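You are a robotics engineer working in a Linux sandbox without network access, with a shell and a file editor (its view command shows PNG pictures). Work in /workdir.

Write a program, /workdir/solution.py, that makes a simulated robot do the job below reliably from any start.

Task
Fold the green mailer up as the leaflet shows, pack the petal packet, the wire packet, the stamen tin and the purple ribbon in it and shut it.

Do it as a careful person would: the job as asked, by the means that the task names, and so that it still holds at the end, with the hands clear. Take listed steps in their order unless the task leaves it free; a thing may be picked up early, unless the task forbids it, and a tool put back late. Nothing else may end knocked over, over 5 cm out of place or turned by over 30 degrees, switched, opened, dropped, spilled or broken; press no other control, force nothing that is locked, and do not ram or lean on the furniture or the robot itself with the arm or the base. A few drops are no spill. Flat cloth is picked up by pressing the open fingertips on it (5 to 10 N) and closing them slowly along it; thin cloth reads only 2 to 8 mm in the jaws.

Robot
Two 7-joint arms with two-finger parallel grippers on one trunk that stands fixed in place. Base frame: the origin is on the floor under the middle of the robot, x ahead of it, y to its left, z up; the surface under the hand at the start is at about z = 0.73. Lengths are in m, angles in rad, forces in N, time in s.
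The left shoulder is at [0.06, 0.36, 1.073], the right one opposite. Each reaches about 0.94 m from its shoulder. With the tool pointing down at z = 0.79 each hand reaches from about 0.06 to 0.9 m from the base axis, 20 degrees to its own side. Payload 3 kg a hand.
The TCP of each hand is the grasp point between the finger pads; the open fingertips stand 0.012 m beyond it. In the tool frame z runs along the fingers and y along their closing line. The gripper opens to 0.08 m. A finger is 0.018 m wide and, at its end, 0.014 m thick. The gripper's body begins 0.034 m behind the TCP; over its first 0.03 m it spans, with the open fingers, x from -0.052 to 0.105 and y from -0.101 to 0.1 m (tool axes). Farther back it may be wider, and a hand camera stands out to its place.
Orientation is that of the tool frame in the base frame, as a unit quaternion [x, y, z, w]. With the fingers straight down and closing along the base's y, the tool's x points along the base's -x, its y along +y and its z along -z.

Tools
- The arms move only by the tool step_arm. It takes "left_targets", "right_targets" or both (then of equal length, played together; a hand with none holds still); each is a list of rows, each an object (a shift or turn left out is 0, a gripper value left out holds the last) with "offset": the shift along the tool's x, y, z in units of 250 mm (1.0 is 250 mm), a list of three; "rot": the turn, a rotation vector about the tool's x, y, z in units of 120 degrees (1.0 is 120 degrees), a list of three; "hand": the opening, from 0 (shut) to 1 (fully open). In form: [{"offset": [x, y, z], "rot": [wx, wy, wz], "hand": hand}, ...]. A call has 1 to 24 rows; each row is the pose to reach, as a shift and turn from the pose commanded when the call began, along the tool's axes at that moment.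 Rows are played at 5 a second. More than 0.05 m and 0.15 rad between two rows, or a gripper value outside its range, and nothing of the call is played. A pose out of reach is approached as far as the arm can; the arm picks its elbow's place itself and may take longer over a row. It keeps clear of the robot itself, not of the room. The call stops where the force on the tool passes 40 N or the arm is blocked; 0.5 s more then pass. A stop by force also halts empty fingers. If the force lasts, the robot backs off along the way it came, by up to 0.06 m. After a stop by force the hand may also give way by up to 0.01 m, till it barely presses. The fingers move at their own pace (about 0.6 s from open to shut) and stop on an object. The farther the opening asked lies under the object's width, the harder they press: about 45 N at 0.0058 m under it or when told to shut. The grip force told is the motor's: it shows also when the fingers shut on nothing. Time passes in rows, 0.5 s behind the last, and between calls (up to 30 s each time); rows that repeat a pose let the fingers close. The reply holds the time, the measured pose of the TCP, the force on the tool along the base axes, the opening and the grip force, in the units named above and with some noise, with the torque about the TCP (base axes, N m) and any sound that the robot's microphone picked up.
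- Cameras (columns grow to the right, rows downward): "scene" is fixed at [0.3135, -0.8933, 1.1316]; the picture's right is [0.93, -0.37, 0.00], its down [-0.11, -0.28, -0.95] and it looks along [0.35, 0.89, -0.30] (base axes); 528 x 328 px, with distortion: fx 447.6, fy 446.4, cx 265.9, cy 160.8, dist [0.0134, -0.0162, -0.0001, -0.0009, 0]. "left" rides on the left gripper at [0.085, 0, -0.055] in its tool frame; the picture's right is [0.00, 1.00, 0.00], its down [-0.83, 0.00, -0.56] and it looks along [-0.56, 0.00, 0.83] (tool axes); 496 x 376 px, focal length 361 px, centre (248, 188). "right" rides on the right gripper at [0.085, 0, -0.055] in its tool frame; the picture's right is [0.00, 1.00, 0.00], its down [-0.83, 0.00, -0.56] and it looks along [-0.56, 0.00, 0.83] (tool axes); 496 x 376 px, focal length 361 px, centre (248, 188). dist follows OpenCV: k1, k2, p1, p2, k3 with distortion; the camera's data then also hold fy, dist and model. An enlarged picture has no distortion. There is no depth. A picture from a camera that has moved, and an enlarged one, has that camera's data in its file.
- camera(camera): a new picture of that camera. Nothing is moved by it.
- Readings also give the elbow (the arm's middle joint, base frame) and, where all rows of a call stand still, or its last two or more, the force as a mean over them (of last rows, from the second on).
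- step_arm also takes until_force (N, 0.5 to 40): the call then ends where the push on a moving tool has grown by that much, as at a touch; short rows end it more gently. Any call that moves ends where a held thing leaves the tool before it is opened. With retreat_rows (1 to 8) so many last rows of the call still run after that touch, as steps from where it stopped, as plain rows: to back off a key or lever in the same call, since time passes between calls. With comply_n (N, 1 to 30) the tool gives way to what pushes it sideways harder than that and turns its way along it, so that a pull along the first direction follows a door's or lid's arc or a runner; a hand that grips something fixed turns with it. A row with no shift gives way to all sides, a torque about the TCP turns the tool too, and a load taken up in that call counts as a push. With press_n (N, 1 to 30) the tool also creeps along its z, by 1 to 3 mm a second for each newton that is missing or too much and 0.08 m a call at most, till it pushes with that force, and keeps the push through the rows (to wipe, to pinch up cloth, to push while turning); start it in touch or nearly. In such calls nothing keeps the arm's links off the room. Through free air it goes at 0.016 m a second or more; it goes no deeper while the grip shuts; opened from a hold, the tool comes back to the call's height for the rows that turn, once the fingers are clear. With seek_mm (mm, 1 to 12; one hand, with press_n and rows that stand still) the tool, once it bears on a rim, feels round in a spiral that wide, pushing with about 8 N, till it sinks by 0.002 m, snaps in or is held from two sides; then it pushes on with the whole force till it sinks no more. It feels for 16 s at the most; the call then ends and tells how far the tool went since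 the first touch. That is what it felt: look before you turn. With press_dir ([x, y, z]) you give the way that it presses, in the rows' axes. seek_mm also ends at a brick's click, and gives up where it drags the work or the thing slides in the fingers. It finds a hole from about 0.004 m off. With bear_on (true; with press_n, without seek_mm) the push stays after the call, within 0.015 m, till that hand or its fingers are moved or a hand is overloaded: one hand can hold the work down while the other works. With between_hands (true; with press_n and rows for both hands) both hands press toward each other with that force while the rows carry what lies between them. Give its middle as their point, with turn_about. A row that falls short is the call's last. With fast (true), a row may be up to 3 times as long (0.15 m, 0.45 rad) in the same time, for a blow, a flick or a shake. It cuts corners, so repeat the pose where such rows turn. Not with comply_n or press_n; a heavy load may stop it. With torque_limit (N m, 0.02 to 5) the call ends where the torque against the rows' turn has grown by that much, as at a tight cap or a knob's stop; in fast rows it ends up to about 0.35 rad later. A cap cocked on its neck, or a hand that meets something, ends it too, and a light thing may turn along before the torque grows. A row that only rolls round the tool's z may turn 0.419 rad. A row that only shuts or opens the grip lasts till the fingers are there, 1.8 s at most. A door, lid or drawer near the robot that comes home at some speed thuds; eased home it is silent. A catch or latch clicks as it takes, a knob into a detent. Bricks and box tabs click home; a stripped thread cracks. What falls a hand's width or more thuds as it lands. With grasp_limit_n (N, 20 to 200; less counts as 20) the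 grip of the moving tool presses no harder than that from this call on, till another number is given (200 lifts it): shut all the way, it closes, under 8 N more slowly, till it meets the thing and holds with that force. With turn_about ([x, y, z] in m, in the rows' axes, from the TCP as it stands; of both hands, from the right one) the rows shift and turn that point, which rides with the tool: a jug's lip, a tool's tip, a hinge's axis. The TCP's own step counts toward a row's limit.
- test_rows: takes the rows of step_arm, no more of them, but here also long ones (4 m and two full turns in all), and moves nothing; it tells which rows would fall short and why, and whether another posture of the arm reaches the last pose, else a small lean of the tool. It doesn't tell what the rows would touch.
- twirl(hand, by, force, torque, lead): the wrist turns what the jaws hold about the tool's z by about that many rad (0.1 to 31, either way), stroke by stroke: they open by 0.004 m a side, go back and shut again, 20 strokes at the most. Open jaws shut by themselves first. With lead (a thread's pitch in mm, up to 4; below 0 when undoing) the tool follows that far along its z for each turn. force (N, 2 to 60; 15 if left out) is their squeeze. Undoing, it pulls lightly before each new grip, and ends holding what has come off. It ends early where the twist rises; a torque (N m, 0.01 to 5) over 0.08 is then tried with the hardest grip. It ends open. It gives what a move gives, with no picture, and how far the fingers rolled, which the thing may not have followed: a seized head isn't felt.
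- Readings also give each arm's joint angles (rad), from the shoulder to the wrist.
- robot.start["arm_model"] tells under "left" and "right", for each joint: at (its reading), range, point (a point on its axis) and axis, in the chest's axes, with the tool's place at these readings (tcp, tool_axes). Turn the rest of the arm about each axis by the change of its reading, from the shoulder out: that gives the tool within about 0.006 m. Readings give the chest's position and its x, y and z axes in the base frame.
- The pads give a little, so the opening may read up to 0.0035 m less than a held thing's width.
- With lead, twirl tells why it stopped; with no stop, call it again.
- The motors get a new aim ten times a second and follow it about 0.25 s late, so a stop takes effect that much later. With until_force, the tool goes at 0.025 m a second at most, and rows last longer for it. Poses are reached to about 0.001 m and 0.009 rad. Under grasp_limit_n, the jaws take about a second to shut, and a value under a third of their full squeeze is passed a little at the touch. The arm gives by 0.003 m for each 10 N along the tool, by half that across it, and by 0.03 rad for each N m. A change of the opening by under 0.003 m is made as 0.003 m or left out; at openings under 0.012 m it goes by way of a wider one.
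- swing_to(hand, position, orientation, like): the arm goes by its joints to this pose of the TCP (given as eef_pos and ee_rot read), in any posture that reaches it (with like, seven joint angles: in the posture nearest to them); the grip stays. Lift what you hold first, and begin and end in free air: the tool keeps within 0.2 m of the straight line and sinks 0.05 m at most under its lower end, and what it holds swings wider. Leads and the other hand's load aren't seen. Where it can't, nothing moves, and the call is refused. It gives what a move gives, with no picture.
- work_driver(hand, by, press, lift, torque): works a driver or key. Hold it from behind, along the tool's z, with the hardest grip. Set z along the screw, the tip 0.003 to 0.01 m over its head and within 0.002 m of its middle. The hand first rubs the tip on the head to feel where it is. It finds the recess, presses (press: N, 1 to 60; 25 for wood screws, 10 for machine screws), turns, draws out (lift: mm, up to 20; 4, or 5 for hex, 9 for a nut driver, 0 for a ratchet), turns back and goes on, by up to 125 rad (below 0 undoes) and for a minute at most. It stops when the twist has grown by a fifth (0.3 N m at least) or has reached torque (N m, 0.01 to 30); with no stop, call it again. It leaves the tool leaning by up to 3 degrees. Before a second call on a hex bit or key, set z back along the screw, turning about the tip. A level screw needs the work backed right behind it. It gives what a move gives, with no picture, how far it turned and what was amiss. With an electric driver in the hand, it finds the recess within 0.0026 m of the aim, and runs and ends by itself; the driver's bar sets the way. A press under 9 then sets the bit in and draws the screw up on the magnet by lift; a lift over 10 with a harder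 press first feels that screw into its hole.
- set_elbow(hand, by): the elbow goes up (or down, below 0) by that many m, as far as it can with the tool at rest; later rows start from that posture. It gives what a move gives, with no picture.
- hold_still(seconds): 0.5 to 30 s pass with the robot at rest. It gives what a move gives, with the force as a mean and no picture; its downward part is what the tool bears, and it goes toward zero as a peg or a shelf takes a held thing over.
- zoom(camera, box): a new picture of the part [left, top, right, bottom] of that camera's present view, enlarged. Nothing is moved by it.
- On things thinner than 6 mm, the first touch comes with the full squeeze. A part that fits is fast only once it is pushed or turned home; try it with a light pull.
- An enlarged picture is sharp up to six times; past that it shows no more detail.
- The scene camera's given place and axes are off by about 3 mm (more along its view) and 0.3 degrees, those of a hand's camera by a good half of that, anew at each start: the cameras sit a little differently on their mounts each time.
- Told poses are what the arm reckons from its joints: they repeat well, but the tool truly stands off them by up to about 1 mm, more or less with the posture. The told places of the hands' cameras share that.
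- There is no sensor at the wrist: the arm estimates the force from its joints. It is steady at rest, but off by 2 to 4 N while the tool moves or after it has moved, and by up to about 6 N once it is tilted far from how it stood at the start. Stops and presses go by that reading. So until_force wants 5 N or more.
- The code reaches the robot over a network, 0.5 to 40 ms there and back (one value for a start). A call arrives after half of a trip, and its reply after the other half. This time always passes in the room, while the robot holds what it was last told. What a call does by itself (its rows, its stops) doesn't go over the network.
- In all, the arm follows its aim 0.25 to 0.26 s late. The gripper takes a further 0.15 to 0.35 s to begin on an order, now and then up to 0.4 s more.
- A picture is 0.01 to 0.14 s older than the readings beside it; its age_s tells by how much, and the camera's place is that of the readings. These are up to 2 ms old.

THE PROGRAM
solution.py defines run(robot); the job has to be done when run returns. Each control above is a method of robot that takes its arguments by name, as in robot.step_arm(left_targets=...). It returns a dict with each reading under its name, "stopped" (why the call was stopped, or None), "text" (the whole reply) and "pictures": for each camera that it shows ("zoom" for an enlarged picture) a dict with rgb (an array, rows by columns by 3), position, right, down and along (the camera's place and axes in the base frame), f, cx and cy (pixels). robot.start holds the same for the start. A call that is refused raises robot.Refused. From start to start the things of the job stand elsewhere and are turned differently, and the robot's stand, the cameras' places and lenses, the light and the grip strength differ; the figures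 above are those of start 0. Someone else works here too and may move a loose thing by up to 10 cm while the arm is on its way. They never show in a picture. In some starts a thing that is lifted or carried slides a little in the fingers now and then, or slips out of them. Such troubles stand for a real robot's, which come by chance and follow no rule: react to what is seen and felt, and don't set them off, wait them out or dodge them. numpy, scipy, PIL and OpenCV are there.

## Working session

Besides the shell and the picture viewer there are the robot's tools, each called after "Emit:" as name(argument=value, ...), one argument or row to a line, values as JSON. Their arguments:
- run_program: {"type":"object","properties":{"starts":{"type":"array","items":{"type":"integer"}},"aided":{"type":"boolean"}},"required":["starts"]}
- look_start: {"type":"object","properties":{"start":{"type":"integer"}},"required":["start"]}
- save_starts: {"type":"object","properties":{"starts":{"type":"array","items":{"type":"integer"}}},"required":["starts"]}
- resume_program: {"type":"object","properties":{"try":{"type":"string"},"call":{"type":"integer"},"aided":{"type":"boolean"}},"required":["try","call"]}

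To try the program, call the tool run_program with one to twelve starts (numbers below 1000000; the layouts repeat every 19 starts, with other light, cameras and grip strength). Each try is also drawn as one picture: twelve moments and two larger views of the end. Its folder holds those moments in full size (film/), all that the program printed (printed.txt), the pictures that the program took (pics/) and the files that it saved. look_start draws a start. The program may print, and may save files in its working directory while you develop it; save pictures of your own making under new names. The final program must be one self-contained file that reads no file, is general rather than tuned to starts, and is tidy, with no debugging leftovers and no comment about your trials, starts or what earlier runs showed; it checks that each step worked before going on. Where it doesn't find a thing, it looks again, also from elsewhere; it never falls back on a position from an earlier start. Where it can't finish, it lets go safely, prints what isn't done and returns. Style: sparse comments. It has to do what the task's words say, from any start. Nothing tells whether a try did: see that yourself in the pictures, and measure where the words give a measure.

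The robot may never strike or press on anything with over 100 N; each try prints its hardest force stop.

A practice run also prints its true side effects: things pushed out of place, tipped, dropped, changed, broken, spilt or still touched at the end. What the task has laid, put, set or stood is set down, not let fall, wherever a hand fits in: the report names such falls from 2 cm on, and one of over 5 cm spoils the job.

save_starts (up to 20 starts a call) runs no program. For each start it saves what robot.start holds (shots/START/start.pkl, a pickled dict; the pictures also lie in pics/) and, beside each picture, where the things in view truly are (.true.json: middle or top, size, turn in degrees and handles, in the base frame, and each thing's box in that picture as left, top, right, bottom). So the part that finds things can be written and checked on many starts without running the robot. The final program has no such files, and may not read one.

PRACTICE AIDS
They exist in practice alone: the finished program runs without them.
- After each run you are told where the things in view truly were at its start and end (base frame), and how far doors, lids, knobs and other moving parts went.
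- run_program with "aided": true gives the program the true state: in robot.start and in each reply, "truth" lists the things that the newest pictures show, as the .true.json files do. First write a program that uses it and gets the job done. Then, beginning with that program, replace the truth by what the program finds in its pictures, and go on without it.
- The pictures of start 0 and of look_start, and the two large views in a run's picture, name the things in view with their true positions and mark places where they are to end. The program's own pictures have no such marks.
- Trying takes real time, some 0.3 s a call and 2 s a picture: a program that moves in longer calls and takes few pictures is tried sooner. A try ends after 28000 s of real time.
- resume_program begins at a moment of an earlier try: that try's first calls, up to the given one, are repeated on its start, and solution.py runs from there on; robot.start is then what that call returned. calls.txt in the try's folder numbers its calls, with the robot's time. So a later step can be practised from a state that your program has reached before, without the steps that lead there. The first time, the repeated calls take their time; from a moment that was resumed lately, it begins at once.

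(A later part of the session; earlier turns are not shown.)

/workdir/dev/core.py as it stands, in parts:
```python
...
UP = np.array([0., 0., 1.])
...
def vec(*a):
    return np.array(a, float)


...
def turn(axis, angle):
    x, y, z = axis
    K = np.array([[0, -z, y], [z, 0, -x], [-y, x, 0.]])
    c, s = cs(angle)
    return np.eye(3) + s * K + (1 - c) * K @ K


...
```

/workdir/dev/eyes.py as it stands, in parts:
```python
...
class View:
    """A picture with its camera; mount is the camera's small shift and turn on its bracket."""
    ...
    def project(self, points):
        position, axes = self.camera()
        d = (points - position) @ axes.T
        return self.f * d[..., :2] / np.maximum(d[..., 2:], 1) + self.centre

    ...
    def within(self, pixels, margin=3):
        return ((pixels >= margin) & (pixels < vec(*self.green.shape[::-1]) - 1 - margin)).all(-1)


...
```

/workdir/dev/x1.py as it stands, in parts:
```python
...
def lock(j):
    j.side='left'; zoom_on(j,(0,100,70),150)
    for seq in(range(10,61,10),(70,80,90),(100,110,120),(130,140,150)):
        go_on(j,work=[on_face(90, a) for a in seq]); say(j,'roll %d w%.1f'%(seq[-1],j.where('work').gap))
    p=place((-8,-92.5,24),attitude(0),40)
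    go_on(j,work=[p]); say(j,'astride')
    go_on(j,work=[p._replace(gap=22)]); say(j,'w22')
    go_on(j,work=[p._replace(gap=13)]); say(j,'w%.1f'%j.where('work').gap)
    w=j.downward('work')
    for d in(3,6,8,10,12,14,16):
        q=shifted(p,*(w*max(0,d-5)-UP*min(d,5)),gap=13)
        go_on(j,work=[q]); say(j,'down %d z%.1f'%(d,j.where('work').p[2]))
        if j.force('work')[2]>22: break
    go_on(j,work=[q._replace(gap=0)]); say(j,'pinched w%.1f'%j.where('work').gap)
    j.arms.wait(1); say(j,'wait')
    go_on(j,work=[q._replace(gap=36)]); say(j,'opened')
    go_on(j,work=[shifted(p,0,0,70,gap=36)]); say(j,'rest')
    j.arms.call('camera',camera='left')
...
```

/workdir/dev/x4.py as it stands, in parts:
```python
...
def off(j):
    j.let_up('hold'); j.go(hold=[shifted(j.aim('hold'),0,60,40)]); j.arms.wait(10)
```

```bash
cd /workdir; cat dev/job.py dev/aid.py dev/main.py
```

```text
class Job:
    """Strokes are written for the right hand working and the left one holding; side mirrors them."""

    def __init__(self, robot):
        self.arms = Arms(robot)
        self.box = None
        self.side = 'right'

    def hand(self, role):
        return self.side if role == 'work' else HANDS[self.side == 'left']

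    def flip(self):
        return MIRROR if self.side == 'left' else np.eye(3)

    def to_base(self, pose):
        F, A = self.flip(), self.box.axes
        return Pose(self.box.origin + A @ F @ pose.p, A @ F @ pose.R @ F, pose.gap)

    def to_box(self, pose):
        F, A = self.flip(), self.box.axes
        return Pose(F @ A.T @ (pose.p - self.box.origin), F @ A.T @ pose.R @ F, pose.gap)

    def where(self, role):
        return self.to_box(self.arms.pose(self.hand(role)))

    def aim(self, role):
        return self.to_box(self.arms.aim[self.hand(role)])

    def force(self, role):
        return self.flip() @ self.box.axes.T @ self.arms.force(self.hand(role))

    def go(self, step=45., work=None, hold=None, **options):
        self.arms.move({self.hand(role): [self.to_base(p) for p in way]
                        for role, way in (('work', work), ('hold', hold)) if way}, step, **options)

    def over(self, role, pose, height):
        """A way to a pose that crosses at no less than a height."""
        now = self.aim(role)
        return [shifted(now, 0, 0, max(0, height - now.p[2])), shifted(pose, 0, 0, max(0, height - pose.p[2])), pose]

    def around(self, role, pose, height=100):
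        """A way to a pose on which the hand turns well in front of the raised lid."""
        way = self.over(role, pose, height)
        return way[:1] + [shifted(p, min(0, -72 - p.p[0]), 0, 0) for p in way[:2]] + way[1:]

    def downward(self, role):
        """The way to aim so that a pressing arm pushes straight down: it spreads away from its shoulder."""
        hand = self.hand(role)
        inward = (SHOULDERS[hand] - self.arms.aim[hand].p) * (1, 1, 0)
        return self.flip() @ self.box.axes.T @ (.38 * inward / np.linalg.norm(inward) - UP)

    def press(self, role, force, reach=20, way=None, **options):
        """Lowers a hand by small steps until it meets this much more force."""
        before, way, gone = self.force(role)[2], self.downward(role) if way is None else way, 0.
        while gone < reach:
            missing = force + before - self.force(role)[2]
            if missing < .15 * force:
                return
            step = max(1.5, missing / 2.8)
            self.go(2., **{role: [shifted(self.aim(role), *(step * way))]}, **options)
            gone += step
        raise Setback('the %s hand met nothing' % self.hand(role))

    def pin(self, role, pose, force=20):
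        self.go(**{role: [shifted(at_height(pose, CARD + 3), *(-3 * (self.downward(role) + UP)))]})
        self.press(role, force)

    def let_up(self, role):
        self.go(**{role: [shifted(self.aim(role), *(-8 * self.downward(role))), shifted(self.aim(role), 0, 0, 25)]})

    def pinch_up_front(self):
        """One finger pins the floor, the other grips the front edge, and the hand rolls back on its heel."""
        self.side = 'left' if np.linalg.norm((self.box.origin - SHOULDERS['left'])[:2]) < 740 else 'right'
        gap, v = 65, -40

        def before_edge(u, z):
            return at_height(place((u, v, 0), attitude(90, -2.4), gap, (0, gap / 2, 12)), z)

        self.go(work=self.over('work', before_edge(-121, 25), 120) + [before_edge(-121, 4)])
        self.press('work', 5, 10)
        level = tip_corners(self.where('work'), (-1,))[:, 2].min() - CARD; say(self,'level %.1f'%level)
        self.go(2., work=[before_edge(-119, level + .6), before_edge(-112.5, level + .6)])
        way = self.downward('work')

        def rolled(angle, squeeze):
            heel = vec(gap - 99.5, v, level) + (9 + .1 * angle) * way
            return place(heel, attitude(90, angle), gap - squeeze, (0, -gap / 2 - 13, 12))

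        self.go(1.3, work=[rolled(-.5, 0)]); say(self,'pressed')
        self.go(work=[rolled(-.5, 5)], grasp_limit_n=20); say(self,'pinched')
        self.go(work=[rolled(a, 5 + .12 * a) for a in (1, 2.5, 4, 6, 8, 11, 14, 17, 20, 23, 26, 28)]); say(self,'rolled')
        self.arms.wait(3)
        last = rolled(28, 8)
        self.go(work=[shifted(last, 0, 0, 14)] + [shifted(last, -8, 0, 18, gap=80)] * 3
                + [shifted(last, -20, 0, 50, gap=80)], grasp_limit_n=200)

    def overfold_front(self):
        self.side = 'left'
        R, spot = attitude(90, 1.5, -10), (0, -53, 12)

        def on_edge(angle):
            point, _ = on_panel('front', {'front': angle}, -113, -74, -1.5)
            return at_height(place(point, R, 80, spot), max(point[2] - 8, 3))

        def on_face(angle):
            point, normal = on_panel('front', {'front': angle}, -106.5, -74, -1.5)
            return against(place(point, R, 80, spot), point, normal)

        start = min(self.box.folds['front'], 82)
        ready = shifted(on_edge(start), -10, 0, 0)
        self.go(work=self.over('work', shifted(ready, 0, 0, 15), 90))
        holder = place((15, 58, 60), attitude(-180, 10), 80)
        self.go(hold=self.over('hold', holder, 100))
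        self.pin('hold', holder)
        self.go(8., work=[ready])
        self.go(work=[on_edge(a) for a in np.arange(start, 90, 8)] + [on_face(a) for a in range(90, 151, 10)])
        self.arms.wait(5); say(self,'dwell')
        self.go(work=[on_face(a) for a in (135, 120, 105, 90, 75, 60)] + [shifted(on_face(60), -5, 0, 55)])
        self.let_up('hold')

    @staticmethod
    def on_front_wall(angle, gap=0., v=60, lean=30):
        """The holding hand's grip on the front wall."""
        point, _ = on_panel('front', {'front': angle}, -85.5 - lean / 2, v)
        return place(point, attitude(-90, angle - 90, lean), gap, (0, 0, 0))

    def grip_front(self, angle, gap=44, **where):
        grip = self.on_front_wall(angle, gap, **where)
        self.go(hold=self.around('hold', drawn_back(grip, 45)) + [grip])
        self.go(hold=[grip._replace(gap=0)], grasp_limit_n=200)
        if not 1 < self.arms.pose(self.hand('hold')).gap < 5:
            raise Setback('the front wall is not in the jaws')

    def release_front(self, gap=40):
        grip = self.aim('hold')._replace(gap=gap)
        self.go(hold=[grip])
        self.go(hold=[drawn_back(grip, 55)])

    def crease_back(self):
        """The back wall is pinned to the table while the floor is swung up by the front wall."""
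        self.side = 'right'
        presser = place((86, -55, 70), attitude(180, 22, -10))
        self.go(work=self.over('work', presser, 100))
        self.grip_front(82); say(self,'gripped')
        self.pin('work', presser); say(self,'pinned')
        grip = self.aim('hold')

        def swung(angle):
            c, s = cs(angle)
            return shifted(grip, 113 * (1 - c), 0, 113 * s)

        self.go(hold=[swung(a) for a in range(4, 95, 6)]); say(self,'up')
        self.arms.wait(8)
        self.go(hold=[swung(a) for a in (82, 72, 62, 52)]); say(self,'back')
        self.let_up('work')
        self.go(work=[place((86, -190, 40), presser.R), place((86, -280, 60), presser.R),
                      place((86, -280, 120), presser.R)]); say(self,'off')
        self.go(hold=[swung(a) for a in (42, 32, 22, 12, 5, 0)] + [self.on_front_wall(65)]); say(self,'down')
        self.release_front()

    def overfold_back(self):
        self.side = 'right'
        v = 10

        def on_face(angle):
            point, normal = on_panel('back', {'back': angle}, 106.5, v, -1.5)
            return against(place(point, attitude(180, max(0, 128 - angle)), 0, (-7, 0, 11)), point, normal)

        holder = place((0, 178, 70), attitude(-90, 0, 15), 80)
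        u, _, z = on_panel('tuck', self.box.folds, 276, 0)[0]
        self.go(hold=self.over('hold', holder, 100),
                work=self.over('work', place((u + 65, v, z + 25), attitude(180)), z + 45))
        self.pin('hold', holder); say(self,'held')
        self.go(20., work=[place((u + 62, v, z - 75), attitude(180)), place((175, v, 80), attitude(180, 8)),
                           place((120, v, 52), attitude(180, 25))]
                + [on_face(a) for a in (88, 96, 104, 112, 120, 128, 136, 142, 147, 151, 154, 157, 160)])
        self.arms.wait(8); say(self,'dwell')
        self.go(work=[on_face(a) for a in range(148, 87, -10)] + [place((125, v, 52), attitude(180, 28)),
                place((170, v, 80), attitude(180, 8)), place((170, -260, 110), attitude(180)),
                place((140, -290, 130), attitude(90))]); say(self,'rest')
        self.let_up('hold')

    def shift_box(self, origin, heading):
        """Slides the mailer by the front wall: sideways first, then away from the table's edge."""
        self.side = 'right'
        self.go(work=[place((100, -380, 130), attitude(90), 80)])
        self.grip_front(85)
        grip, start, way = self.on_front_wall(85), (self.box.origin.copy(), self.box.heading), []
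        for t in np.linspace(0, 1, 9):
            self.box.origin = start[0] + (origin - start[0]) * (t * t, min(1, 2 * t), 0)
            self.box.heading = start[1] + (heading - start[1]) * t
            way.append(self.to_base(shifted(grip, 0, 0, 3 * (0 < t < 1))))
        self.arms.move({'left': way}, 20)
        self.go(hold=[self.on_front_wall(88)])

    def fold_back_ear(self):
        def on_ear(angle):
            point, normal = on_panel('right back ear', {'back': 90, 'right back ear': angle}, 81,
                                     np.interp(angle, (-40, -10), (-136, -131)), -1.5)
            R = turn(UP, -np.clip(angle, 0, 90)) @ attitude(90, np.interp(angle, (-30, -5), (-8, 0)),
                                                            -np.interp(angle, (53, 88, 150), (38, 23, 28)))
            gap = np.interp(angle, (-30, 0, 35), (0, 34, 80))
            return against(place(point, R, gap, (0, gap / 2 + 13, 10)), point, normal, (1,))

        start = min(self.box.folds['right back ear'], 40) - 14
        self.go(work=self.over('work', drawn_back(on_ear(start), 60), 100) + [on_ear(start)]); say(self,'ready')
        self.go(work=[on_ear(a) for a in np.linspace(start, 160, 21)[1:]], slips=True)
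        self.arms.wait(6); say(self,'dwell')
        self.go(work=[on_ear(a) for a in (140, 120, 100, 80, 65)] + [shifted(on_ear(65), 0, -20, 65)]); say(self,'rest')

    def fold_front_ear(self):
        def on_ear(angle):
            point, normal = on_panel('right front ear', {'front': 88, 'right front ear': angle}, -78, -134, -1.5)
            return against(place(point, attitude(0), 80, (0, 46.5, 12)), point, normal, (1,))

        self.go(work=self.over('work', on_ear(-25), 90))
        self.go(work=[on_ear(a) for a in range(-10, 147, 12)])
        self.arms.wait(6); say(self,'dwell')
        self.go(work=[on_ear(a) for a in (130, 110, 90, 65)] + [shifted(on_ear(65), 0, -20, 65)]); say(self,'rest')

    def raise_side(self, far):
        """The box is tipped to get a finger under the side, which is then rolled over the ears and pinched home."""
        def tipped(pose, angle):
            X, pivot = turn((1, 0, 0), -angle), vec(0, far, 0)
            return Pose(pivot + X @ (pose.p - pivot), X @ pose.R, pose.gap)

        def under_edge(outer, tip=0.):
            point, _ = on_panel('right inner', {'right outer': outer}, -8, -217, -1.5)
            return place(tipped(Pose(point, DOWN, 0), tip).p, attitude(0, 0, -30), 0, (0, 13, 0))

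        def on_face(outer):
            point, normal = on_panel('right inner', {'right outer': outer}, -8, -204.5, -1.5)
            return against(place(point, attitude(0, 0, -30), 0, (0, 13, 12)), point, normal, (1,))

        grip, tip = self.on_front_wall(88), np.degrees(70 / (217 + far))
        below = shifted(under_edge(0, tip), 0, 0, -16)
        self.go(work=self.over('work', shifted(below, 0, -25, 0), 100))
        self.go(8., hold=[tipped(grip, tip * t) for t in (.2, .4, .6, .8, 1)]); say(self,'tipped')
        self.go(10., work=[below, under_edge(0, tip)]); say(self,'under')
        steps = np.linspace(0, 1, 8)[1:]
        self.go(work=[under_edge(36 * t, tip * (1 - t)) for t in steps], hold=[tipped(grip, tip * (1 - t)) for t in steps]); say(self,'down')
        self.go(work=[under_edge(a) for a in (42, 48, 54)] + [on_face(a) for a in range(60, 91, 6)]); say(self,'up')

    def lock_side(self):
        """The inner wall is rolled over the ears and, between the loose jaws, pressed home with the palm."""
        def rolled(roll):
            top = min(.8 * roll, 75)
            folds = {'right outer': 90, 'right top': top, 'right inner': roll - top}
            reach = np.interp(roll, (30, 90, 170), (204.5, 189, 200))
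            point, normal = on_panel('right inner', folds, -8, -reach, -1.5)
            R = attitude(0, 0, -np.interp(roll, (0, 50, 110), (30, 25, 0)))
            gap = min(56, .75 * roll, 2 * point[1] + 194 if roll > 120 else 56)
            spot = (0, gap / 2 + np.interp(roll, (30, 90), (13, 0)), 12)
            return against(place(point, R, gap, spot), point, normal, (1,))

        for seq in(range(10,61,10),(70,80,90),(100,110,120),(130,140,150)):
            self.go(work=[rolled(a) for a in seq], slips=True); say(self,'roll %d'%seq[-1])
        self.seat_tabs()

    def seat_tabs(self):
        astride = place((-8, -92.7, 22), attitude(0), 10.2)
        self.arms.sounds.clear()
        def closed_to(gap):
            return place((-8, -98 + max(gap, 10) / 2, 22 + .15 * gap), attitude(0), gap)

        self.go(work=[closed_to(38)], slips=True); say(self,'astride')
        for g in (32,26,20,14,8,2):
            self.go(work=[closed_to(g)], slips=True); say(self,'g%d w%.1f f%d'%(g,self.where('work').gap,self.arms.reply[self.side+'_finger_force']))
        if 'click' not in self.arms.sounds:
            self.go(work=[astride], slips=True); say(self,'loose')
            self.press('work', 22, slips=True); say(self,'pressed')
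        for _ in range(5):
            if 'click' in self.arms.sounds:
                break
            self.arms.wait(1); say(self,'wait')
        if 'click' not in self.arms.sounds:
            raise Setback('the tabs did not click')
        self.go(work=[astride._replace(gap=self.aim('work').gap)], slips=True)
        self.go(work=[astride._replace(gap=30)])
        self.go(work=[shifted(astride, 0, 0, 70, gap=30)])

    def swap(self):
        """The working hand takes over the front wall."""
        self.release_front()
        self.go(hold=[place((-72, 250, 120), attitude(-45), 80)])
        self.side = HANDS[self.side == 'left']
        self.grip_front(88)

    def fold_tuck(self):
        """The holding hand's body stops the lid while the tuck is pushed over it."""
        def on_tuck(lid, tuck):
            point, normal = on_panel('tuck', {'back': 89, 'lid': lid, 'tuck': tuck}, 262, -45, -1.5)
            R = attitude(90, np.interp(tuck, (0, 100), (10, -20)), -28)
            return against(place(point, R, 0, (0, 13, 12)), point, normal)

        self.go(work=self.over('work', on_tuck(-12, 0), 250)); say(self,'ready')
        self.go(15., work=[on_tuck(0, 0), on_tuck(13, 0)]); say(self,'lid')
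        for seq in((10,20),(30,40),(50,60),(70,80),(88,95)):
            self.go(work=[on_tuck(13, a) for a in seq]); say(self,'T%d'%seq[-1])
        self.arms.wait(6); say(self,'dwell')
        self.go(work=[on_tuck(13 * t, 55 + 40 * t) for t in (.8, .6, .4, .2, 0)] + [shifted(on_tuck(0, 55), 0, 0, 45)]); say(self,'rest')

    def fold_wing(self):
        """A level hand sweeps the wing round and squeezes it against the lid."""
        def on_wing(angle):
            point, normal = on_panel('right wing', {'back': 89, 'right wing': angle}, 178, -122, -1.5)
            gap = np.interp(angle, (45, 90), (10, 45))
            if angle > 90:
                gap = 60.5 - point[0] + np.interp(angle, (90, 140), (6, -2))
            spot = (0, -gap / 2 - np.interp(angle, (70, 110), (13, 0)), 12)
            return against(place(point, attitude(-90, 0, -80), gap, spot), point, normal, (-1,))

        ready = shifted(on_wing(0), 18, 0, 0)
        self.go(work=[shifted(self.aim('work'), 0, -200 - self.aim('work').p[1], 0),
                      place((20, -190, 190), ready.R, ready.gap), shifted(ready, 0, -45, 0), ready]); say(self,'ready')
        for seq in(range(0,41,10),range(50,91,10),range(100,131,10),(138,145,151,157)):
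            self.go(work=[on_wing(a) for a in seq], slips=True); say(self,'wing')
        self.arms.wait(8); say(self,'dwell')
        self.go(work=[on_wing(a) for a in (140, 125, 110, 95, 85)] + [shifted(on_wing(85), 0, -45, 0)], slips=True); say(self,'rest')

    def steady_box(self):
        """The holding hand bears on the top of its side wall, clear of the lid's way."""
        above = place((0, 94.5, 65), attitude(90, 0, 82), 78, (-9, 0, 8))
        self.go(hold=[shifted(above, 0, 30, 30), above])
        self.press('hold', 26, 22, -UP); say(self,'steady %s'%(self.where('hold').p-above.p).round(1))

    def close_lid(self):
        """The front finger curls the tuck in behind the front wall, the rear one follows on the lid."""
        def on_tuck(lid, tuck):
            point, normal = on_panel('tuck', {'back': 89, 'lid': lid, 'tuck': tuck}, 256, -22, -1.5)
            return against(place(point, attitude(90, min(0, 49 - lid), -18), 48, (0, 24, 12)), point, normal, (1,))

        def on_lid(lid):
            point, normal = on_panel('lid', {'back': 89, 'lid': lid}, 186, -22, -1.5)
            return against(place(point, attitude(90, -18, -18), 80, (0, -40, 12)), point, normal, (-1,))

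        lid, tuck = self.box.folds['lid'], self.box.folds['tuck']
        first = on_tuck(lid, tuck)
        self.go(work=[shifted(self.aim('work'), 0, -60, 60), place((30, -200, 240), first.R, 48),
                      shifted(first, 8, 0, 35), shifted(first, 3, 0, 5)]); say(self,'ready')
        for seq in(range(0,21,5),range(25,41,5),(44,48,52,56),(59,62),(65,68),(71,)):
            self.go(work=[on_tuck(a, np.interp(a, (0, 15, 54, 64, 74), (tuck, tuck + 8, 113, 113, 101))) for a in seq], slips=True); say(self,'L%d'%seq[-1])
            if seq[-1] in (62,71): zoom_on(self)
        self.go(8., work=[on_lid(72)], slips=True); say(self,'handover')
        self.go(work=[on_lid(a) for a in (75, 78, 81, 84, 87, 89, 91, 92)])
        self.arms.wait(8); say(self,'dwell')
        self.go(10., work=[shifted(on_lid(92), 0, 0, 60)]); say(self,'rest')

import pickle
TRUE={'front':'front wall','back':'back wall','lid':'lid','tuck':'tuck flap'}
for _s in HANDS:
    for _a,_b in(('front ear','front ear'),('back ear','back ear'),('wing','lid wing'),('outer','outer wall'),('top','wall top'),('inner','inner wall')): TRUE[_s+' '+_a]=_s+' '+_b
PIV={'front':(-56.5,0),'back':(56.5,0),'lid':(114.5,0),'tuck':(224,0)}
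for _s,_g in zip(HANDS,(1,-1)):
    for _n,_p in(('front ear',(-86.2,92.5)),('back ear',(86.3,92.5)),('wing',(167.9,84.5)),('outer',(0,96)),('top',(0,154)),('inner',(0,160.5))): PIV[_s+' '+_n]=(_p[0],_p[1]*_g)
T={}; NCALL=[0]
_call=Arms.call
def _aided(self,control,**k):
    r=_call(self,control,**k); NCALL[0]+=1
    if r.get('truth') is not None:
        for t in T.values(): t['live']=False
        for t in r['truth']: T[t['name'].replace('green mailer ','')]=dict(t,live=True)
    return r
Arms.call=_aided
def true_folds(): return {n:T[m]['now'] for n,m in TRUE.items() if m in T}
def chain(n): return n=='floor' or (T.get(TRUE[n],{}).get('live') and chain(PANELS[n].parent))
def true_pose():
    f=true_folds(); a=[(0,0)]; b=[T['green mailer']['centre'][:2]]
    for n,m in TRUE.items():
        if chain(n):
            a.append(on_panel(n,f,*PIV[n])[0][:2]); b.append(T[m]['pivot'][:2])
    a=np.array(a,float); b=np.array(b)*1e3; h=(T['green mailer']['yaw']+180)%180-90
    if len(a)>2:
        x=(a-a.mean(0))@[1,1j]; y=(b-b.mean(0))@[1,1j]; h1=np.degrees(np.angle((y*x.conj()).sum())); h=float(np.clip(h1,h-.5,h+.5))
    return b.mean(0)-turn(UP,h)[:2,:2]@a.mean(0),h
def zoom_on(job,X=(0,0,50),size=420):
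    p=SCENE[0]; d=(job.box.origin+job.box.axes@vec(*X))/1e3-p['position']; z=d@p['along']
    x=p['f']*(d@p['right'])/z+p['cx']; y=p['f']*(d@p['down'])/z+p['cy']; w=min(p['f']*size/1e3/z/2,262)
    x=np.clip(x,w,528-w); y=np.clip(y,w*.62,328-w*.62)
    job.arms.call('zoom',camera='scene',box=[int(k) for k in(x-w,y-w*.62,x+w,y+w*.62)])
SCENE=[]; SEEN={}
def aided_look(job,*a,**k):
    if not SCENE:
        SCENE.append(job.arms.call('camera',camera='scene')['pictures']['scene'])
    else: zoom_on(job)
    c,h=true_pose()
    if job.box is None: job.box=Mailer((*c,730),h)
    job.box.origin[:2]=c; job.box.heading=h; job.box.folds.update(true_folds()); say(job,'look')
def say(job,tag):
    o='[%d] %s t=%.0f'%(NCALL[0],tag,job.arms.reply['time_s'])
    for h in HANDS: o+=' %s%s'%(h[0].upper(),(job.box.axes.T@job.arms.force(h)).round().astype(int).tolist())
    if 'green mailer' in T:
        c,h=true_pose(); d=job.box.axes.T[:2,:2]@(c-job.box.origin[:2])
        o+=' off(%.1f,%.1f,%.1f) tilt%d '%(*d,h-job.box.heading,T['green mailer']['tilt'])
        o+=' '.join('%s=%.0f'%(''.join(w[0] for w in n.split()) if ' ' in n else n,a) for n,a in true_folds().items() if T[TRUE[n]]['live'] and abs(a-SEEN.get(n,0))>=1.5 and not SEEN.update({n:a}))
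    print(o.replace(', ',','))
def heard(job): pass
STD=('time_s','left_','right_','left joints','right joints','chest ')
_call2=Arms.call
def _odd(self,control,**k):
    r=_call2(self,control,**k)
    if control not in('camera','zoom'):
        for l in r.get('text','').split('\n'):
            if l.strip() and not l.startswith(STD): print('    >',NCALL[0],l[:150])
    return r
Arms.call=_odd
def hand_zoom(job,hand,X,size):
    P=job.arms.pose(hand); X=job.box.origin+job.box.axes@vec(*X)
    d=P.R.T@(X-P.p)-vec(85,0,-55); z=d@vec(-.56,0,.83)
    x=361*d[1]/z+248; y=361*(d@vec(-.83,0,-.56))/z+188; w=min(361*size/z/2,246)
    x=np.clip(x,w,496-w); y=np.clip(y,w*.75,376-w*.75)
    job.arms.call('zoom',camera=hand,box=[int(k) for k in(x-w,y-w*.75,x+w,y+w*.75)])
def would(job,tag,**ways):
    t={}
    for role,way in ways.items():
        h=job.hand(role); p,R,_=job.arms.aim[h]
        t[h+'_targets']=[{'offset':(R.T@(r.p-p)/250).tolist(),'rot':(np.degrees(Rotation.from_matrix(R.T@r.R).as_rotvec())/120).tolist(),'hand':float(r.gap/80)} for r in map(job.to_base,way)]
    print('would',tag,job.arms.robot.test_rows(**t)['text'][:330].replace('\n',' '))
def run(robot):
    job=Job(robot); aided_look(job)
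    try:
        for s in STEPS:
            if type(s)==str: job.side=s; continue
            s(job); zoom_on(job); say(job,'== '+s.__name__)
            if s.__name__ in('pinch_up_front','overfold_front','crease_back','overfold_back','relook'): aided_look(job)
    except Setback as e:
        say(job,'SETBACK %s'%e); zoom_on(job)
def relook(j): pass
def shift(j): j.shift_box(vec(535,-235,730),0)
def side1(j): j.raise_side(220)
def side2(j): j.raise_side(97.5)
J=Job
def top(j): zoom_on(j,(0,100*(1 if j.side=='left' else -1),70),150)
```

```bash
cd /workdir; cat dev/off.py dev/dry.py dev/geo.py dev/kin.py dev/x4.py dev/sheet dev/last; cat dev/poses.json | head -c 1500; ls runs | tail -12; cat /tmp/v1.py
```

```text
import sys; sys.path.insert(0,'/workdir/dev')
import geo,kin
exec(open('/workdir/dev/core.py').read()); exec(open('/workdir/dev/model.py').read()); exec(open('/workdir/dev/eyes.py').read())
SH={'front':'front','back':'back','lid':'lid','tuck':'tuck'}
for s in HANDS:
    for a,b in(('front ear','fe'),('back ear','be'),('wing','wing'),('outer','out'),('top','top'),('inner','in')): SH[s+' '+a]=s[0]+b
def G(f): return {SH[k]:v for k,v in f.items()}
def sweep(tag,steps,lim=6): geo.sweep(tag,[(l,p,G(f),o) for l,p,f,o in steps],lim)
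def draw(poses,f,**k): geo.draw(poses,G(f),**k)
reach=kin.reach
def mir(p): return Pose(MIRROR@p.p,MIRROR@p.R@MIRROR,p.gap)
# dry run of Job strokes: records poses in the mailer frame
exec(open('/workdir/dev/off.py').read())
def say(*a): pass
def zoom_on(*a): pass
exec(open('/workdir/dev/job.py').read())
class Dry(Arms):
    def __init__(s):
        s.aim={'left':Pose(vec(-100,300,250),DOWN,80),'right':Pose(vec(-50,-200,250),DOWN,80)}; s.log=[]; s.sounds=Always(); s.reply={'left_finger_force':0,'right_finger_force':0}
    def pose(s,h): return s.aim[h]._replace(gap=max(3,s.aim[h].gap))
    def force(s,h): return vec(0,0,0)
    def wait(s,t): pass
    def move(s,ways,step=45.,**k):
        plan={h:s.rows(h,w,max(step,20)) for h,w in ways.items()}; n=max(map(len,plan.values()))
        for i in range(n):
            for h,r in plan.items(): s.aim[h]=r[min(i,len(r)-1)]
            s.log.append((dict(s.aim),list(plan)))
class Always(list):
    def __contains__(s,x): return True
def dry():
    j=Job.__new__(Job); j.arms=Dry(); j.box=Mailer((0,0,0),0); j.side='right'; j.press=lambda *a,**k:None; return j
def rec(j,f,*a,**k):
    j.arms.log=[]; f(*a,**k); return j.arms.log
def extent(log):
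    best=(-999,)
    for aim,moving in log:
        for h in moving:
            geo.MIRRORED[0]=False
            for k,X in geo.cloud(aim[h]).items():
                X=X[X[:,2]<270]
                if len(X):
                    e=X[:,0]-.5*X[:,2]; i=e.argmax()
                    if e[i]>best[0]: best=(round(e[i]),k,X[i].round().tolist())
    return best
def pairs(log,n=3):
    out=[(a['left'] if 'left' in m else None,a['right'] if 'right' in m else None) for a,m in log]; return out[::n]+out[-1:]
import numpy as np, cv2
from scipy.spatial.transform import Rotation as Rot
D=np.pi/180
def mirror(P): return [(u,-v) for u,v in P]
def flip(P): return [(-u,v) for u,v in P]
EAR=[(59.5,92.5),(112,92.5),(111,119),(96.5,145),(64,145),(59.5,140)]
WING=[(117.5,84.5),(217.5,84.5),(200.5,133.5),(164,133.5),(143,121),(127,108),(119,95)]
PAN={'base':(None,None,None,[(-56.5,-95.5),(56.5,-95.5),(56.5,95.5),(-56.5,95.5)]),
 'front':('base',(-56.5,0),(-1,0),[(-114.5,-93),(-56.5,-93),(-56.5,93),(-114.5,93)]),
 'back':('base',(56.5,0),(1,0),[(114.5,-93),(56.5,-93),(56.5,93),(114.5,93)]),
 'lid':('back',(114.5,0),(1,0),[(114.5,-85),(224,-85),(224,85),(114.5,85)]),
 'tuck':('lid',(224,0),(1,0),[(224,-80),(254,-80),(270,-74),(276,-58),(276,58),(270,74),(254,80),(224,80)])}
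for s,n in((1,'l'),(-1,'r')):
    m=(lambda P:P) if s>0 else mirror
    PAN[n+'fe']=('front',(0,92.5*s),(0,s),m(flip(EAR))); PAN[n+'be']=('back',(0,92.5*s),(0,s),m(EAR))
    PAN[n+'wing']=('lid',(0,84.5*s),(0,s),m(WING))
    PAN[n+'out']=('base',(0,96*s),(0,s),m([(-58,96),(58,96),(58,154),(-58,154)]))
    PAN[n+'top']=(n+'out',(0,154*s),(0,s),m([(-54,154),(54,154),(54,160.5),(-54,160.5)]))
    PAN[n+'in']=(n+'top',(0,160.5*s),(0,s),m([(-54,160.5),(54,160.5),(50.5,217),(40,220),(-40,220),(-50.5,217)]))
def frames(ang):
    T={}
    for n,(par,h,d,P) in PAN.items():
        if par is None: T[n]=(np.eye(3),np.array([0,0,1.5])); continue
        R0,t0=T[par]; ax=np.cross([*d,0],[0,0,1.]); R=Rot.from_rotvec(ax*ang.get(n,0)*D).as_matrix(); h=np.array([*h,0.])
        T[n]=(R0@R,t0+R0@(h-R@h))
    return T
def polyd(Q,P):
    P=np.array(P,float); d=np.full(len(Q),1e9); ins=np.zeros(len(Q),bool)
    for a,b in zip(P,np.roll(P,-1,0)):
        e=b-a; t=np.clip((Q-a)@e/(e@e),0,1); d=np.minimum(d,np.hypot(*(Q-a-t[:,None]*e).T))
        if e[1]: ins^=((a[1]>Q[:,1])!=(b[1]>Q[:,1]))&(Q[:,0]<a[0]+(Q[:,1]-a[1])*e[0]/e[1])
    return np.where(ins,-d,d)
def loft(secs,st=3):
    out=[]
    for (z0,*a),(z1,*b) in zip(secs,secs[1:]):
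        for t in np.linspace(0,1,int(abs(z1-z0)/st)+2):
            x0,x1,y0,y1=np.array(a)*(1-t)+np.array(b)*t; z=z0+(z1-z0)*t
            xs=np.linspace(x0,x1,int((x1-x0)/st)+2); ys=np.linspace(y0,y1,int((y1-y0)/st)+2)
            X,Y=np.meshgrid(xs,ys); m=np.ones(X.shape,bool)
            if 0<t<1: m[1:-1,1:-1]=False
            out.append(np.c_[X[m],Y[m],np.full(m.sum(),z)])
    return np.vstack(out)
def cyl(a,b,r,st=6):
    a,b=np.array(a,float),np.array(b,float); d=b-a; L=np.linalg.norm(d); d/=L
    x=np.cross(d,[.3,.5,.8]); x/=np.linalg.norm(x); y=np.cross(d,x); t=np.linspace(0,2*np.pi,int(6.28*r/st)+4)
    return np.vstack([a+d*s+r*(np.cos(t)[:,None]*x+np.sin(t)[:,None]*y) for s in np.linspace(0,L,int(L/st)+2)])
FIXED={'body':loft([(-34,-19,19,-98,98),(-42,-22,22,-101,101),(-105,-29,29,-96,96)],4),'box':loft([(-45,-52,-29,-22,22),(-81,-52,-29,-22,22)]),
 'cam':np.vstack([loft([(-50,92,100,-13,13),(-65,75,110,-13,13),(-82,86,94,-13,13)]),cyl((28,0,-93),(80,0,-73),6,3)]),'wrist':cyl((0,0,-105),(0,0,-270),50),'bulge':loft([(-107,-24,24,-92,-40),(-160,-24,24,-88,-40)],4)}
_h={}
def hand(w):
    w=round(w)
    if w not in _h:
        t=loft([(12,-6,6,0,13),(8,-9,9,0,13),(-5,-9,9,0,13)],2); f=loft([(-5.5,-9,9,6,15),(-22,-10.5,10.5,11,24.5),(-34,-10.5,10.5,11,24.5)],2)
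        o=np.array([0,w/2,0]); m=np.array([1,-1,1])
        _h[w]=dict(FIXED,**{'tip+':t+o,'tip-':(t+o)*m,'fl+':f+o,'fl-':(f+o)*m})
    return _h[w]
MIRRORED=[False]
def cloud(pose):
    p,R,w=pose; return {k:(v*(1,-1,1) if MIRRORED[0] or R[0,1]>.5 and p[1]>0 else v)@R.T+p for k,v in hand(w).items()}
def clear(pose,ang,other=None,lim=6):
    T=frames(ang); out={}; C=cloud(pose)
    for k,X in C.items():
        out[k,'table']=X[:,2].min()
        for n,(R,t) in T.items():
            Q=(X-t)@R; m=np.abs(Q[:,2])<lim+1.5
            if not m.any(): continue
            a=polyd(Q[m,:2],PAN[n][3]); b=np.abs(Q[m,2])-1.5
            out[k,n]=np.where((a>0)&(b>0),np.hypot(a,b),np.maximum(a,b)).min()
    if other is not None:
        from scipy.spatial import cKDTree
        O=cloud(other); tr=cKDTree(np.vstack(list(O.values())))
        for k,X in C.items(): out[k,'other']=tr.query(X[::2],distance_upper_bound=40)[0].min()-12
    return {k:round(float(v),1) for k,v in out.items() if v<lim}
def sweep(tag,steps,lim=6):
    """steps: (label,pose,ang,other)"""
    W={}
    for lab,pose,ang,other in steps:
        for k,v in clear(pose,ang,other,lim).items():
            w=W.setdefault(k,[v,lab,lab,lab]); w[3]=lab
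            if v<w[0]: w[0],w[1]=v,lab
    print(tag+':','; '.join('%s/%s %.1f@%s[%s..%s]'%(*k,*w) for k,w in W.items()))
def draw(poses,ang,fn='/tmp/d.png',views=((0,0),(90,0),(0,90),(-40,25)),S=1.1):
    ims=[]
    for az,el in views:
        V=Rot.from_euler('zy',[-az,-el],degrees=True).as_matrix(); im=np.full((480,520,3),255,'u1')
        pr=lambda X:np.c_[260-(X@V.T)[:,1]*S,(360 if el<80 else 260)-(X@V.T)[:,2]*S].astype('i4')
        for n,(R,t) in frames(ang).items():
            cv2.polylines(im,[pr(np.c_[np.array(PAN[n][3],float),np.zeros(len(PAN[n][3]))]@R.T+t)],True,(0,140,0),2)
        for pose,c in zip(poses,((200,80,0),(0,60,200))):
            for k,X in cloud(pose).items(): cv2.polylines(im,[cv2.convexHull(pr(X))],True,c,1)
        ims.append(im)
    cv2.imwrite(fn,np.vstack([np.hstack(ims[:2]),np.hstack(ims[2:])]) if len(ims)==4 else np.hstack(ims))
def Rx(a): return Rot.from_euler('x',a*D).as_matrix()
def Ry(a): return Rot.from_euler('y',a*D).as_matrix()
def Rz(a): return Rot.from_euler('z',a*D).as_matrix()
DOWN=np.diag([-1.,1,-1]); A=lambda *a: np.array(a,float)
def cs(a): return np.cos(a*D),np.sin(a*D)
def ori(yaw,lu=0,lv=0): return Ry(lu)@Rx(-lv)@Rz(yaw)@DOWN
def at(p,R,e=(0,0,12),w=0): return (A(*p)-R@A(*e),R,w)
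import pickle,json,numpy as np
from geo import *
AM=pickle.load(open('/workdir/shots/0/start.pkl','rb'))['arm_model']; CH=np.array([0,0,1.073])
POSES=json.load(open('/workdir/dev/poses.json'))
def rod(a,t):
    K=np.array([[0,-a[2],a[1]],[a[2],0,-a[0]],[-a[1],a[0],0]]); return np.eye(3)+np.sin(t)*K+(1-np.cos(t))*K@K
def fk(h,q):
    m=AM[h]; R=np.eye(3); t=CH.copy(); P=[];Ax=[]
    for a,p,q0,qi in zip(np.array(m['axis']),np.array(m['point']),m['at'],q):
        a=a/np.linalg.norm(a); P.append(R@p+t); Ax.append(R@a); Ri=rod(a,qi-q0); t=t+R@(p-Ri@p); R=R@Ri
    return R@m['tcp']+t,R@np.array(m['tool_axes']).T,np.array(P),np.array(Ax)
def twist(R,h):
    z=-R[:,2]; ax=np.cross([0,0,1.],z); n=np.linalg.norm(ax); tv=ax/n*np.arctan2(n,z[2]) if n>1e-9 else ax*0
    Y=Rot.from_rotvec(-tv).as_matrix()@R@DOWN; y=np.degrees(np.arctan2(Y[1,0],Y[0,0])); c=-80 if h=='left' else 70
    return tv,(y-c+180)%360-180+c
def ik(h,p,R,q=None):
    lo,hi=np.array(AM[h]['range']).T
    if q is None:
        s=-1 if h=='left' else 1; az=np.arctan2(p[1]+.36*s,p[0]-.06); q=np.array([s*az,.5,0,2.,0,.7,-s*(twist(R,h)[1]*D-az)]); q=np.clip(q,lo,hi)
    for i in range(60):
        t,Rt,P,Ax=fk(h,q); e=np.r_[p-t,.3*Rot.from_matrix(R@Rt.T).as_rotvec()]
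        J=np.vstack([np.cross(Ax,t-P).T,.3*Ax.T]); Ji=J.T@np.linalg.inv(J@J.T+2e-4*np.eye(6))
        g=np.array([0,0,-.1*q[2],0,-.02*q[4],0,0])+np.maximum(lo+.3-q,0)*.3+np.minimum(hi-.3-q,0)*.3
        dq=Ji@e+(np.eye(7)-Ji@J)@g*(i<50); q=np.clip(q+dq*min(1,.3/np.abs(dq).max()),lo,hi)
    return q,np.linalg.norm(e)*1e3,min((q-lo).min(),(hi-q).min())
def caps(h,q):
    t,R,P,Ax=fk(h,q); seg=lambda a,b,r:[(a+(b-a)*s,r) for s in np.linspace(0,1,6)]
    f=P[4]-Ax[4]*.384*np.sign(Ax[4]@(P[4]-P[3]))
    return seg(P[1],P[3],.065)+seg(f,P[4],.06)+seg(P[4],P[6]+0,.055)+seg(t-R[:,2]*.15,t-R[:,2]*.25,.048)
def world(pose,lay):
    x,y,h=lay; M=Rz(h); return np.array([x,y,.73])+M@pose[0]*1e-3,M@pose[1]
def reach(tag,pairs,lays=None):
    """pairs: list of (left pose|None, right pose|None)"""
    out=[]
    for i,lay in (enumerate(POSES) if lays is None else lays.items()):
        err={'left':0,'right':0}; mg={'left':9,'right':9}; gap=999; low=999
        for pr in pairs:
            C=[]
            for h,ps in zip(('left','right'),pr):
                if ps is None: continue
                q,e,m=ik(h,*world(ps,lay)); err[h]=max(err[h],e); mg[h]=min(mg[h],m); C.append(caps(h,q))
                low=min(low,min(c[2]-r-.73 for c,r in C[-1])*1e3)
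            if len(C)==2: gap=min(gap,min(np.linalg.norm(a-b)-r-s for a,r in C[0] for b,s in C[1])*1e3)
        f=''.join(' %s%s'%(h[0].upper(),'!%d'%err[h] if err[h]>2 else '~%.2f'%mg[h]) for h in err if err[h]>2 or mg[h]<.15)
        if gap<30: f+=' gap%d'%gap
        if low<35: f+=' low%d'%low
        if f: out.append('%s:%s'%(i,f))
    print(tag,'reach:',' |'.join(out) or 'ok')
def prep(j):
    j.side='right'; j.go(work=[place((-72,-250,130),attitude(45),80)],hold=[place((-72,200,150),attitude(-90),80)])
    j.side='left'; j.grip_front(89,24,v=36,lean=41)
def handover(j):
    j.side='right'; j.steady_box(); say(j,'steady'); j.side='left'; j.release_front(24); j.side='right'
def off(j):
    j.let_up('hold'); j.go(hold=[shifted(j.aim('hold'),0,60,40)]); j.arms.wait(10)
#!/usr/bin/env python3
# sheet [run] [glob] [cols] [width] [first] [last]
import sys,glob,cv2,numpy as np,os
a=sys.argv[1:]+['']*6
run=sorted(glob.glob('/workdir/runs/%s*'%a[0].strip('.')))[-1]
fs=sorted(glob.glob(run+'/pics/*%s.png'%(a[1] or 'zoom')))
fs=[f for f in fs if int(a[4] or 0)<=int(os.path.basename(f).split('_')[0])<=int(a[5] or 9999)]
n=int(a[2] or 3); w=int(a[3] or 480); ims=[]
for f in fs:
    i=cv2.imread(f); h=int(w*i.shape[0]/i.shape[1]); i=cv2.resize(i,(w,h),interpolation=cv2.INTER_AREA)
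    cv2.putText(i,os.path.basename(f)[:-4],(4,14),0,.5,(0,255,255),1); ims.append(i)
H=max(i.shape[0] for i in ims); ims=[np.pad(i,((0,H-i.shape[0]),(0,0),(0,0))) for i in ims]
while len(ims)%n: ims.append(0*ims[0])
cv2.imwrite('/tmp/s.png',np.vstack([np.hstack(ims[i:i+n]) for i in range(0,len(ims),n)])); print(run,len(fs))
#!/usr/bin/env python3
# last n cols width gamma  -> /tmp/s.png from newest run
import glob,cv2,numpy as np,sys
a=sys.argv[1:]+['']*6
n=int(a[0] or 6); c=int(a[1] or 3); w=int(a[2] or 496); g=float(a[3] or 1)
run=sorted(glob.glob('/workdir/runs/%s*'%a[4]))[-1]
fs=sorted(glob.glob(run+'/pics/*.png'),key=lambda f:int(f.split('/')[-1].split('_')[0]))[-n:]
ims=[]
for f in fs:
    i=cv2.imread(f); i=cv2.resize(i,(w,w*3//4),interpolation=cv2.INTER_AREA); i=((i/255.)**g*255).astype(np.uint8); cv2.putText(i,f.split('/')[-1],(4,14),0,.5,(0,255,255),1); ims.append(i)
while len(ims)%c: ims.append(0*ims[0])
cv2.imwrite('/tmp/s.png',np.vstack([np.hstack(ims[i:i+c]) for i in range(0,len(ims),c)]))
[[0.52205, -0.16111, 3.31057], [0.5453, -0.1674, 18.43637], [0.44687, -0.16706, -29.82723], [0.58984, -0.28985, -14.68921], [0.55498, -0.10078, -8.38347], [0.38789, -0.14871, -17.3505], [0.36425, -0.17899, 9.43248], [0.49309, -0.23102, -19.58199], [0.51711, -0.17325, -14.38963], [0.54369, -0.23787, 7.41539], [0.48194, -0.21605, 33.66344], [0.58082, -0.25876, -34.95244], [0.41115, -0.26107, -18.51221], [0.41973, -0.12033, -0.37282], [0.39489, -0.20098, 15.40132], [0.49577, -0.22467, 15.95309], [0.53644, -0.18719, 4.00344], [0.51143, -0.17294, -17.71128], [0.42797, -0.24292, 25.15468]]045_start0
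046_start0
047_start0
048_start0
049_start0
050_start0
051_start0
052_start0
053_start0
054_start0
055_start0
056_start0
exec(open('/workdir/dev/off.py').read())
import pickle,json,time
P=json.load(open('/workdir/dev/poses.json'))
for s in range(19):
    pics=pickle.load(open('/workdir/shots/%d/start.pkl'%s,'rb'))['pictures']
    V={n:View(p) for n,p in pics.items()}; t0=time.time()
    m=Mailer((480,-180,730),0); m.search(list(V.values()),210,50); t1=time.time()
    tr=vec(P[s][0]*1e3,P[s][1]*1e3,P[s][2]); err=lambda:(vec(*m.origin[:2],m.heading)-tr).round(1)
    e0=err(); m.fit([V['scene']]); e1=err(); d1,s1=m.agreement([V['scene']]); m.fit([V['right']]); d,se=m.agreement([V['right']])
    print(s,e0,'scene',e1,'%d/%d'%(s1.sum(),d1.sum()),'right',err(),'%d/%d'%(se.sum(),d.sum()),'%.1f %.1f s'%(t1-t0,time.time()-t1))
```

View /workdir/start0/pics/000_scene.png

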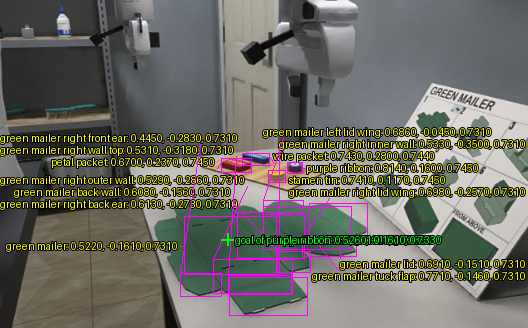

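View /workdir/start0/pics/000_left.png

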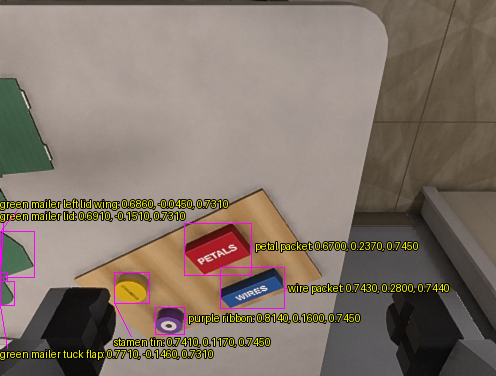

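View /workdir/start0/pics/000_right.png

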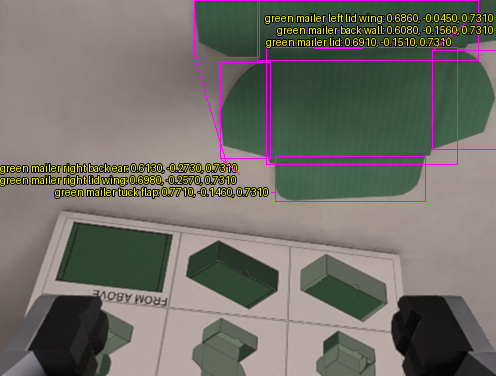

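```bash
cd /workdir; cat > /tmp/c1.py <<'E'
exec(open('/workdir/dev/off.py').read())
import pickle,json,glob
tiles=[]
for s in range(19):
    pics=pickle.load(open('/workdir/shots/%d/start.pkl'%s,'rb'))['pictures']
    T={}
    for f in glob.glob('/workdir/shots/%d/pics/*.true.json'%s):
        for t in json.load(open(f))['things']: T[t['name']]=t
    v=View(pics['left']); o='%d z%.1f '%(s,T['green mailer']['centre'][2]*1e3)
    for n in('petal packet','wire packet','stamen tin','purple ribbon'):
        if n not in T: o+=' | none'; continue
        t=T[n]; c=vec(*t['centre'])*1e3; 
        P=c+np.array([[a,b,9] for a in(-10,-5,0,5,10) for b in(-12,-10,10,12)])@turn(UP,t['yaw']).T
        px=v.project(P); ok=v.within(px).all()
        hsv=cv2.cvtColor(v.rgb/255,cv2.COLOR_RGB2HSV)
        h=np.median([hsv[int(y),int(x)] for x,y in px],0) if ok else None
        o+=' | %s %d %s'%(c.round().astype(int).tolist(),t['yaw'],'-' if h is None else '%d,%.2f,%.2f'%tuple(h))
    print(o.replace(', ',','))
    if s in(0,): print({n:T[n]['size'] for n in T if 'mailer' not in n}, T['petal packet'])
    tiles.append(cv2.resize(pics['left']['rgb'][...,::-1],(310,235),interpolation=cv2.INTER_AREA))
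tiles.append(0*tiles[0]); cv2.imwrite('/tmp/s.png',np.vstack([np.hstack(tiles[i:i+5]) for i in range(0,20,5)]))
E
python3 /tmp/c1.py
```

```text
0 z731.0  | [670,237,745] 120 354,0.83,0.62 | [743,280,744] 120 219,0.63,0.48 | [741,117,745] 30 49,0.87,0.76 | [814,160,745] -150 266,0.38,0.55
{'petal packet': [0.07, 0.045, 0.018], 'wire packet': [0.085, 0.026, 0.017], 'stamen tin': [0.043, 0.043, 0.018], 'purple ribbon': [0.04, 0.038, 0.018]} {'name': 'petal packet', 'centre': [0.67, 0.237, 0.745], 'size': [0.07, 0.045, 0.018], 'yaw': 120.0, 'tilt': 0, 'foot_top_z': [0.736, 0.754], 'box': [184, 223, 251, 275]}
1 z731.0  | [514,221,745] 114 354,0.53,0.93 | [592,255,744] 114 216,0.58,0.75 | [571,93,745] 24 48,0.79,0.84 | [649,127,745] -156 267,0.44,0.62
2 z731.0  | [627,223,745] -23 354,0.82,0.77 | [594,145,744] -23 216,0.56,0.70 | [498,278,745] -113 - | [465,199,745] 67 -
3 z731.0  | [742,116,745] -96 354,0.85,0.59 | [657,125,744] -96 217,0.66,0.60 | [755,256,745] 174 49,0.84,0.80 | [671,264,745] -6 266,0.47,0.64
4 z731.0  | [691,232,745] -139 354,0.84,0.57 | [636,297,744] -139 217,0.71,0.48 | [797,324,745] 131 48,0.84,0.64 | [742,388,745] -49 265,0.47,0.49
5 z731.0  | [581,179,745] -94 355,0.84,0.70 | [496,185,744] -94 218,0.62,0.65 | [590,319,745] 176 49,0.81,0.84 | [505,324,745] -4 266,0.43,0.66
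6 z731.0  | [659,260,745] -79 354,0.83,0.79 | [576,243,744] -79 218,0.61,0.77 | [631,398,745] -169 48,0.83,0.87 | [548,381,745] 11 264,0.45,0.54
7 z731.0  | [599,180,745] 164 355,0.76,0.63 | [623,262,744] 164 217,0.72,0.49 | [734,141,745] 74 48,0.86,0.71 | [757,223,745] -106 267,0.49,0.61
8 z731.0  | [739,250,745] -11 354,0.80,0.82 | [723,167,744] -11 217,0.66,0.74 | [601,276,745] -101 53,0.80,0.94 | [586,193,745] 79 266,0.39,0.80
9 z731.0  | [519,257,745] 108 - | [600,283,744] 108 217,0.69,0.57 | [561,123,745] 18 47,0.68,0.82 | [642,149,745] -162 265,0.49,0.63
10 z731.0  | [577,74,745] 171 354,0.82,0.69 | [590,158,744] 171 216,0.56,0.60 | [716,52,745] 81 49,0.84,0.81 | [729,136,745] -99 265,0.35,0.62
11 z731.0  | [578,128,745] -105 355,0.76,0.69 | [496,149,744] -105 - | [613,263,745] 165 48,0.79,0.78 | [531,285,745] -15 264,0.50,0.54
12 z731.0  | [644,86,745] -94 354,0.84,0.67 | [559,92,744] -94 - | [653,226,745] 176 49,0.82,0.81 | [568,231,745] -4 266,0.48,0.66
13 z731.0  | [396,345,745] 83 - | [481,335,744] 83 217,0.70,0.64 | [380,206,745] -7 - | [464,196,745] 173 266,0.48,0.72
14 z731.0  | [615,79,745] -162 354,0.84,0.66 | [589,160,744] -162 216,0.69,0.71 | [748,122,745] 108 49,0.84,0.87 | [722,203,745] -72 266,0.45,0.70
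15 z731.0  | [674,201,745] -16 354,0.84,0.64 | [650,119,744] -16 217,0.69,0.60 | [539,240,745] -106 52,0.55,0.91 | [516,158,745] 74 266,0.46,0.77
16 z731.0  | [840,80,745] -87 354,0.82,0.75 | [755,75,744] -87 217,0.67,0.62 | [833,220,745] -177 48,0.84,0.89 | [748,215,745] 3 265,0.48,0.73
17 z731.0  | [616,200,745] 162 354,0.84,0.61 | [643,280,744] 162 217,0.68,0.51 | [749,156,745] 72 49,0.87,0.71 | [775,236,745] -108 265,0.34,0.54
18 z731.0  | [606,288,745] 66 354,0.83,0.62 | [684,253,744] 66 217,0.46,0.54 | [549,161,745] -24 48,0.79,0.77 | [626,126,745] 156 266,0.43,0.57
```

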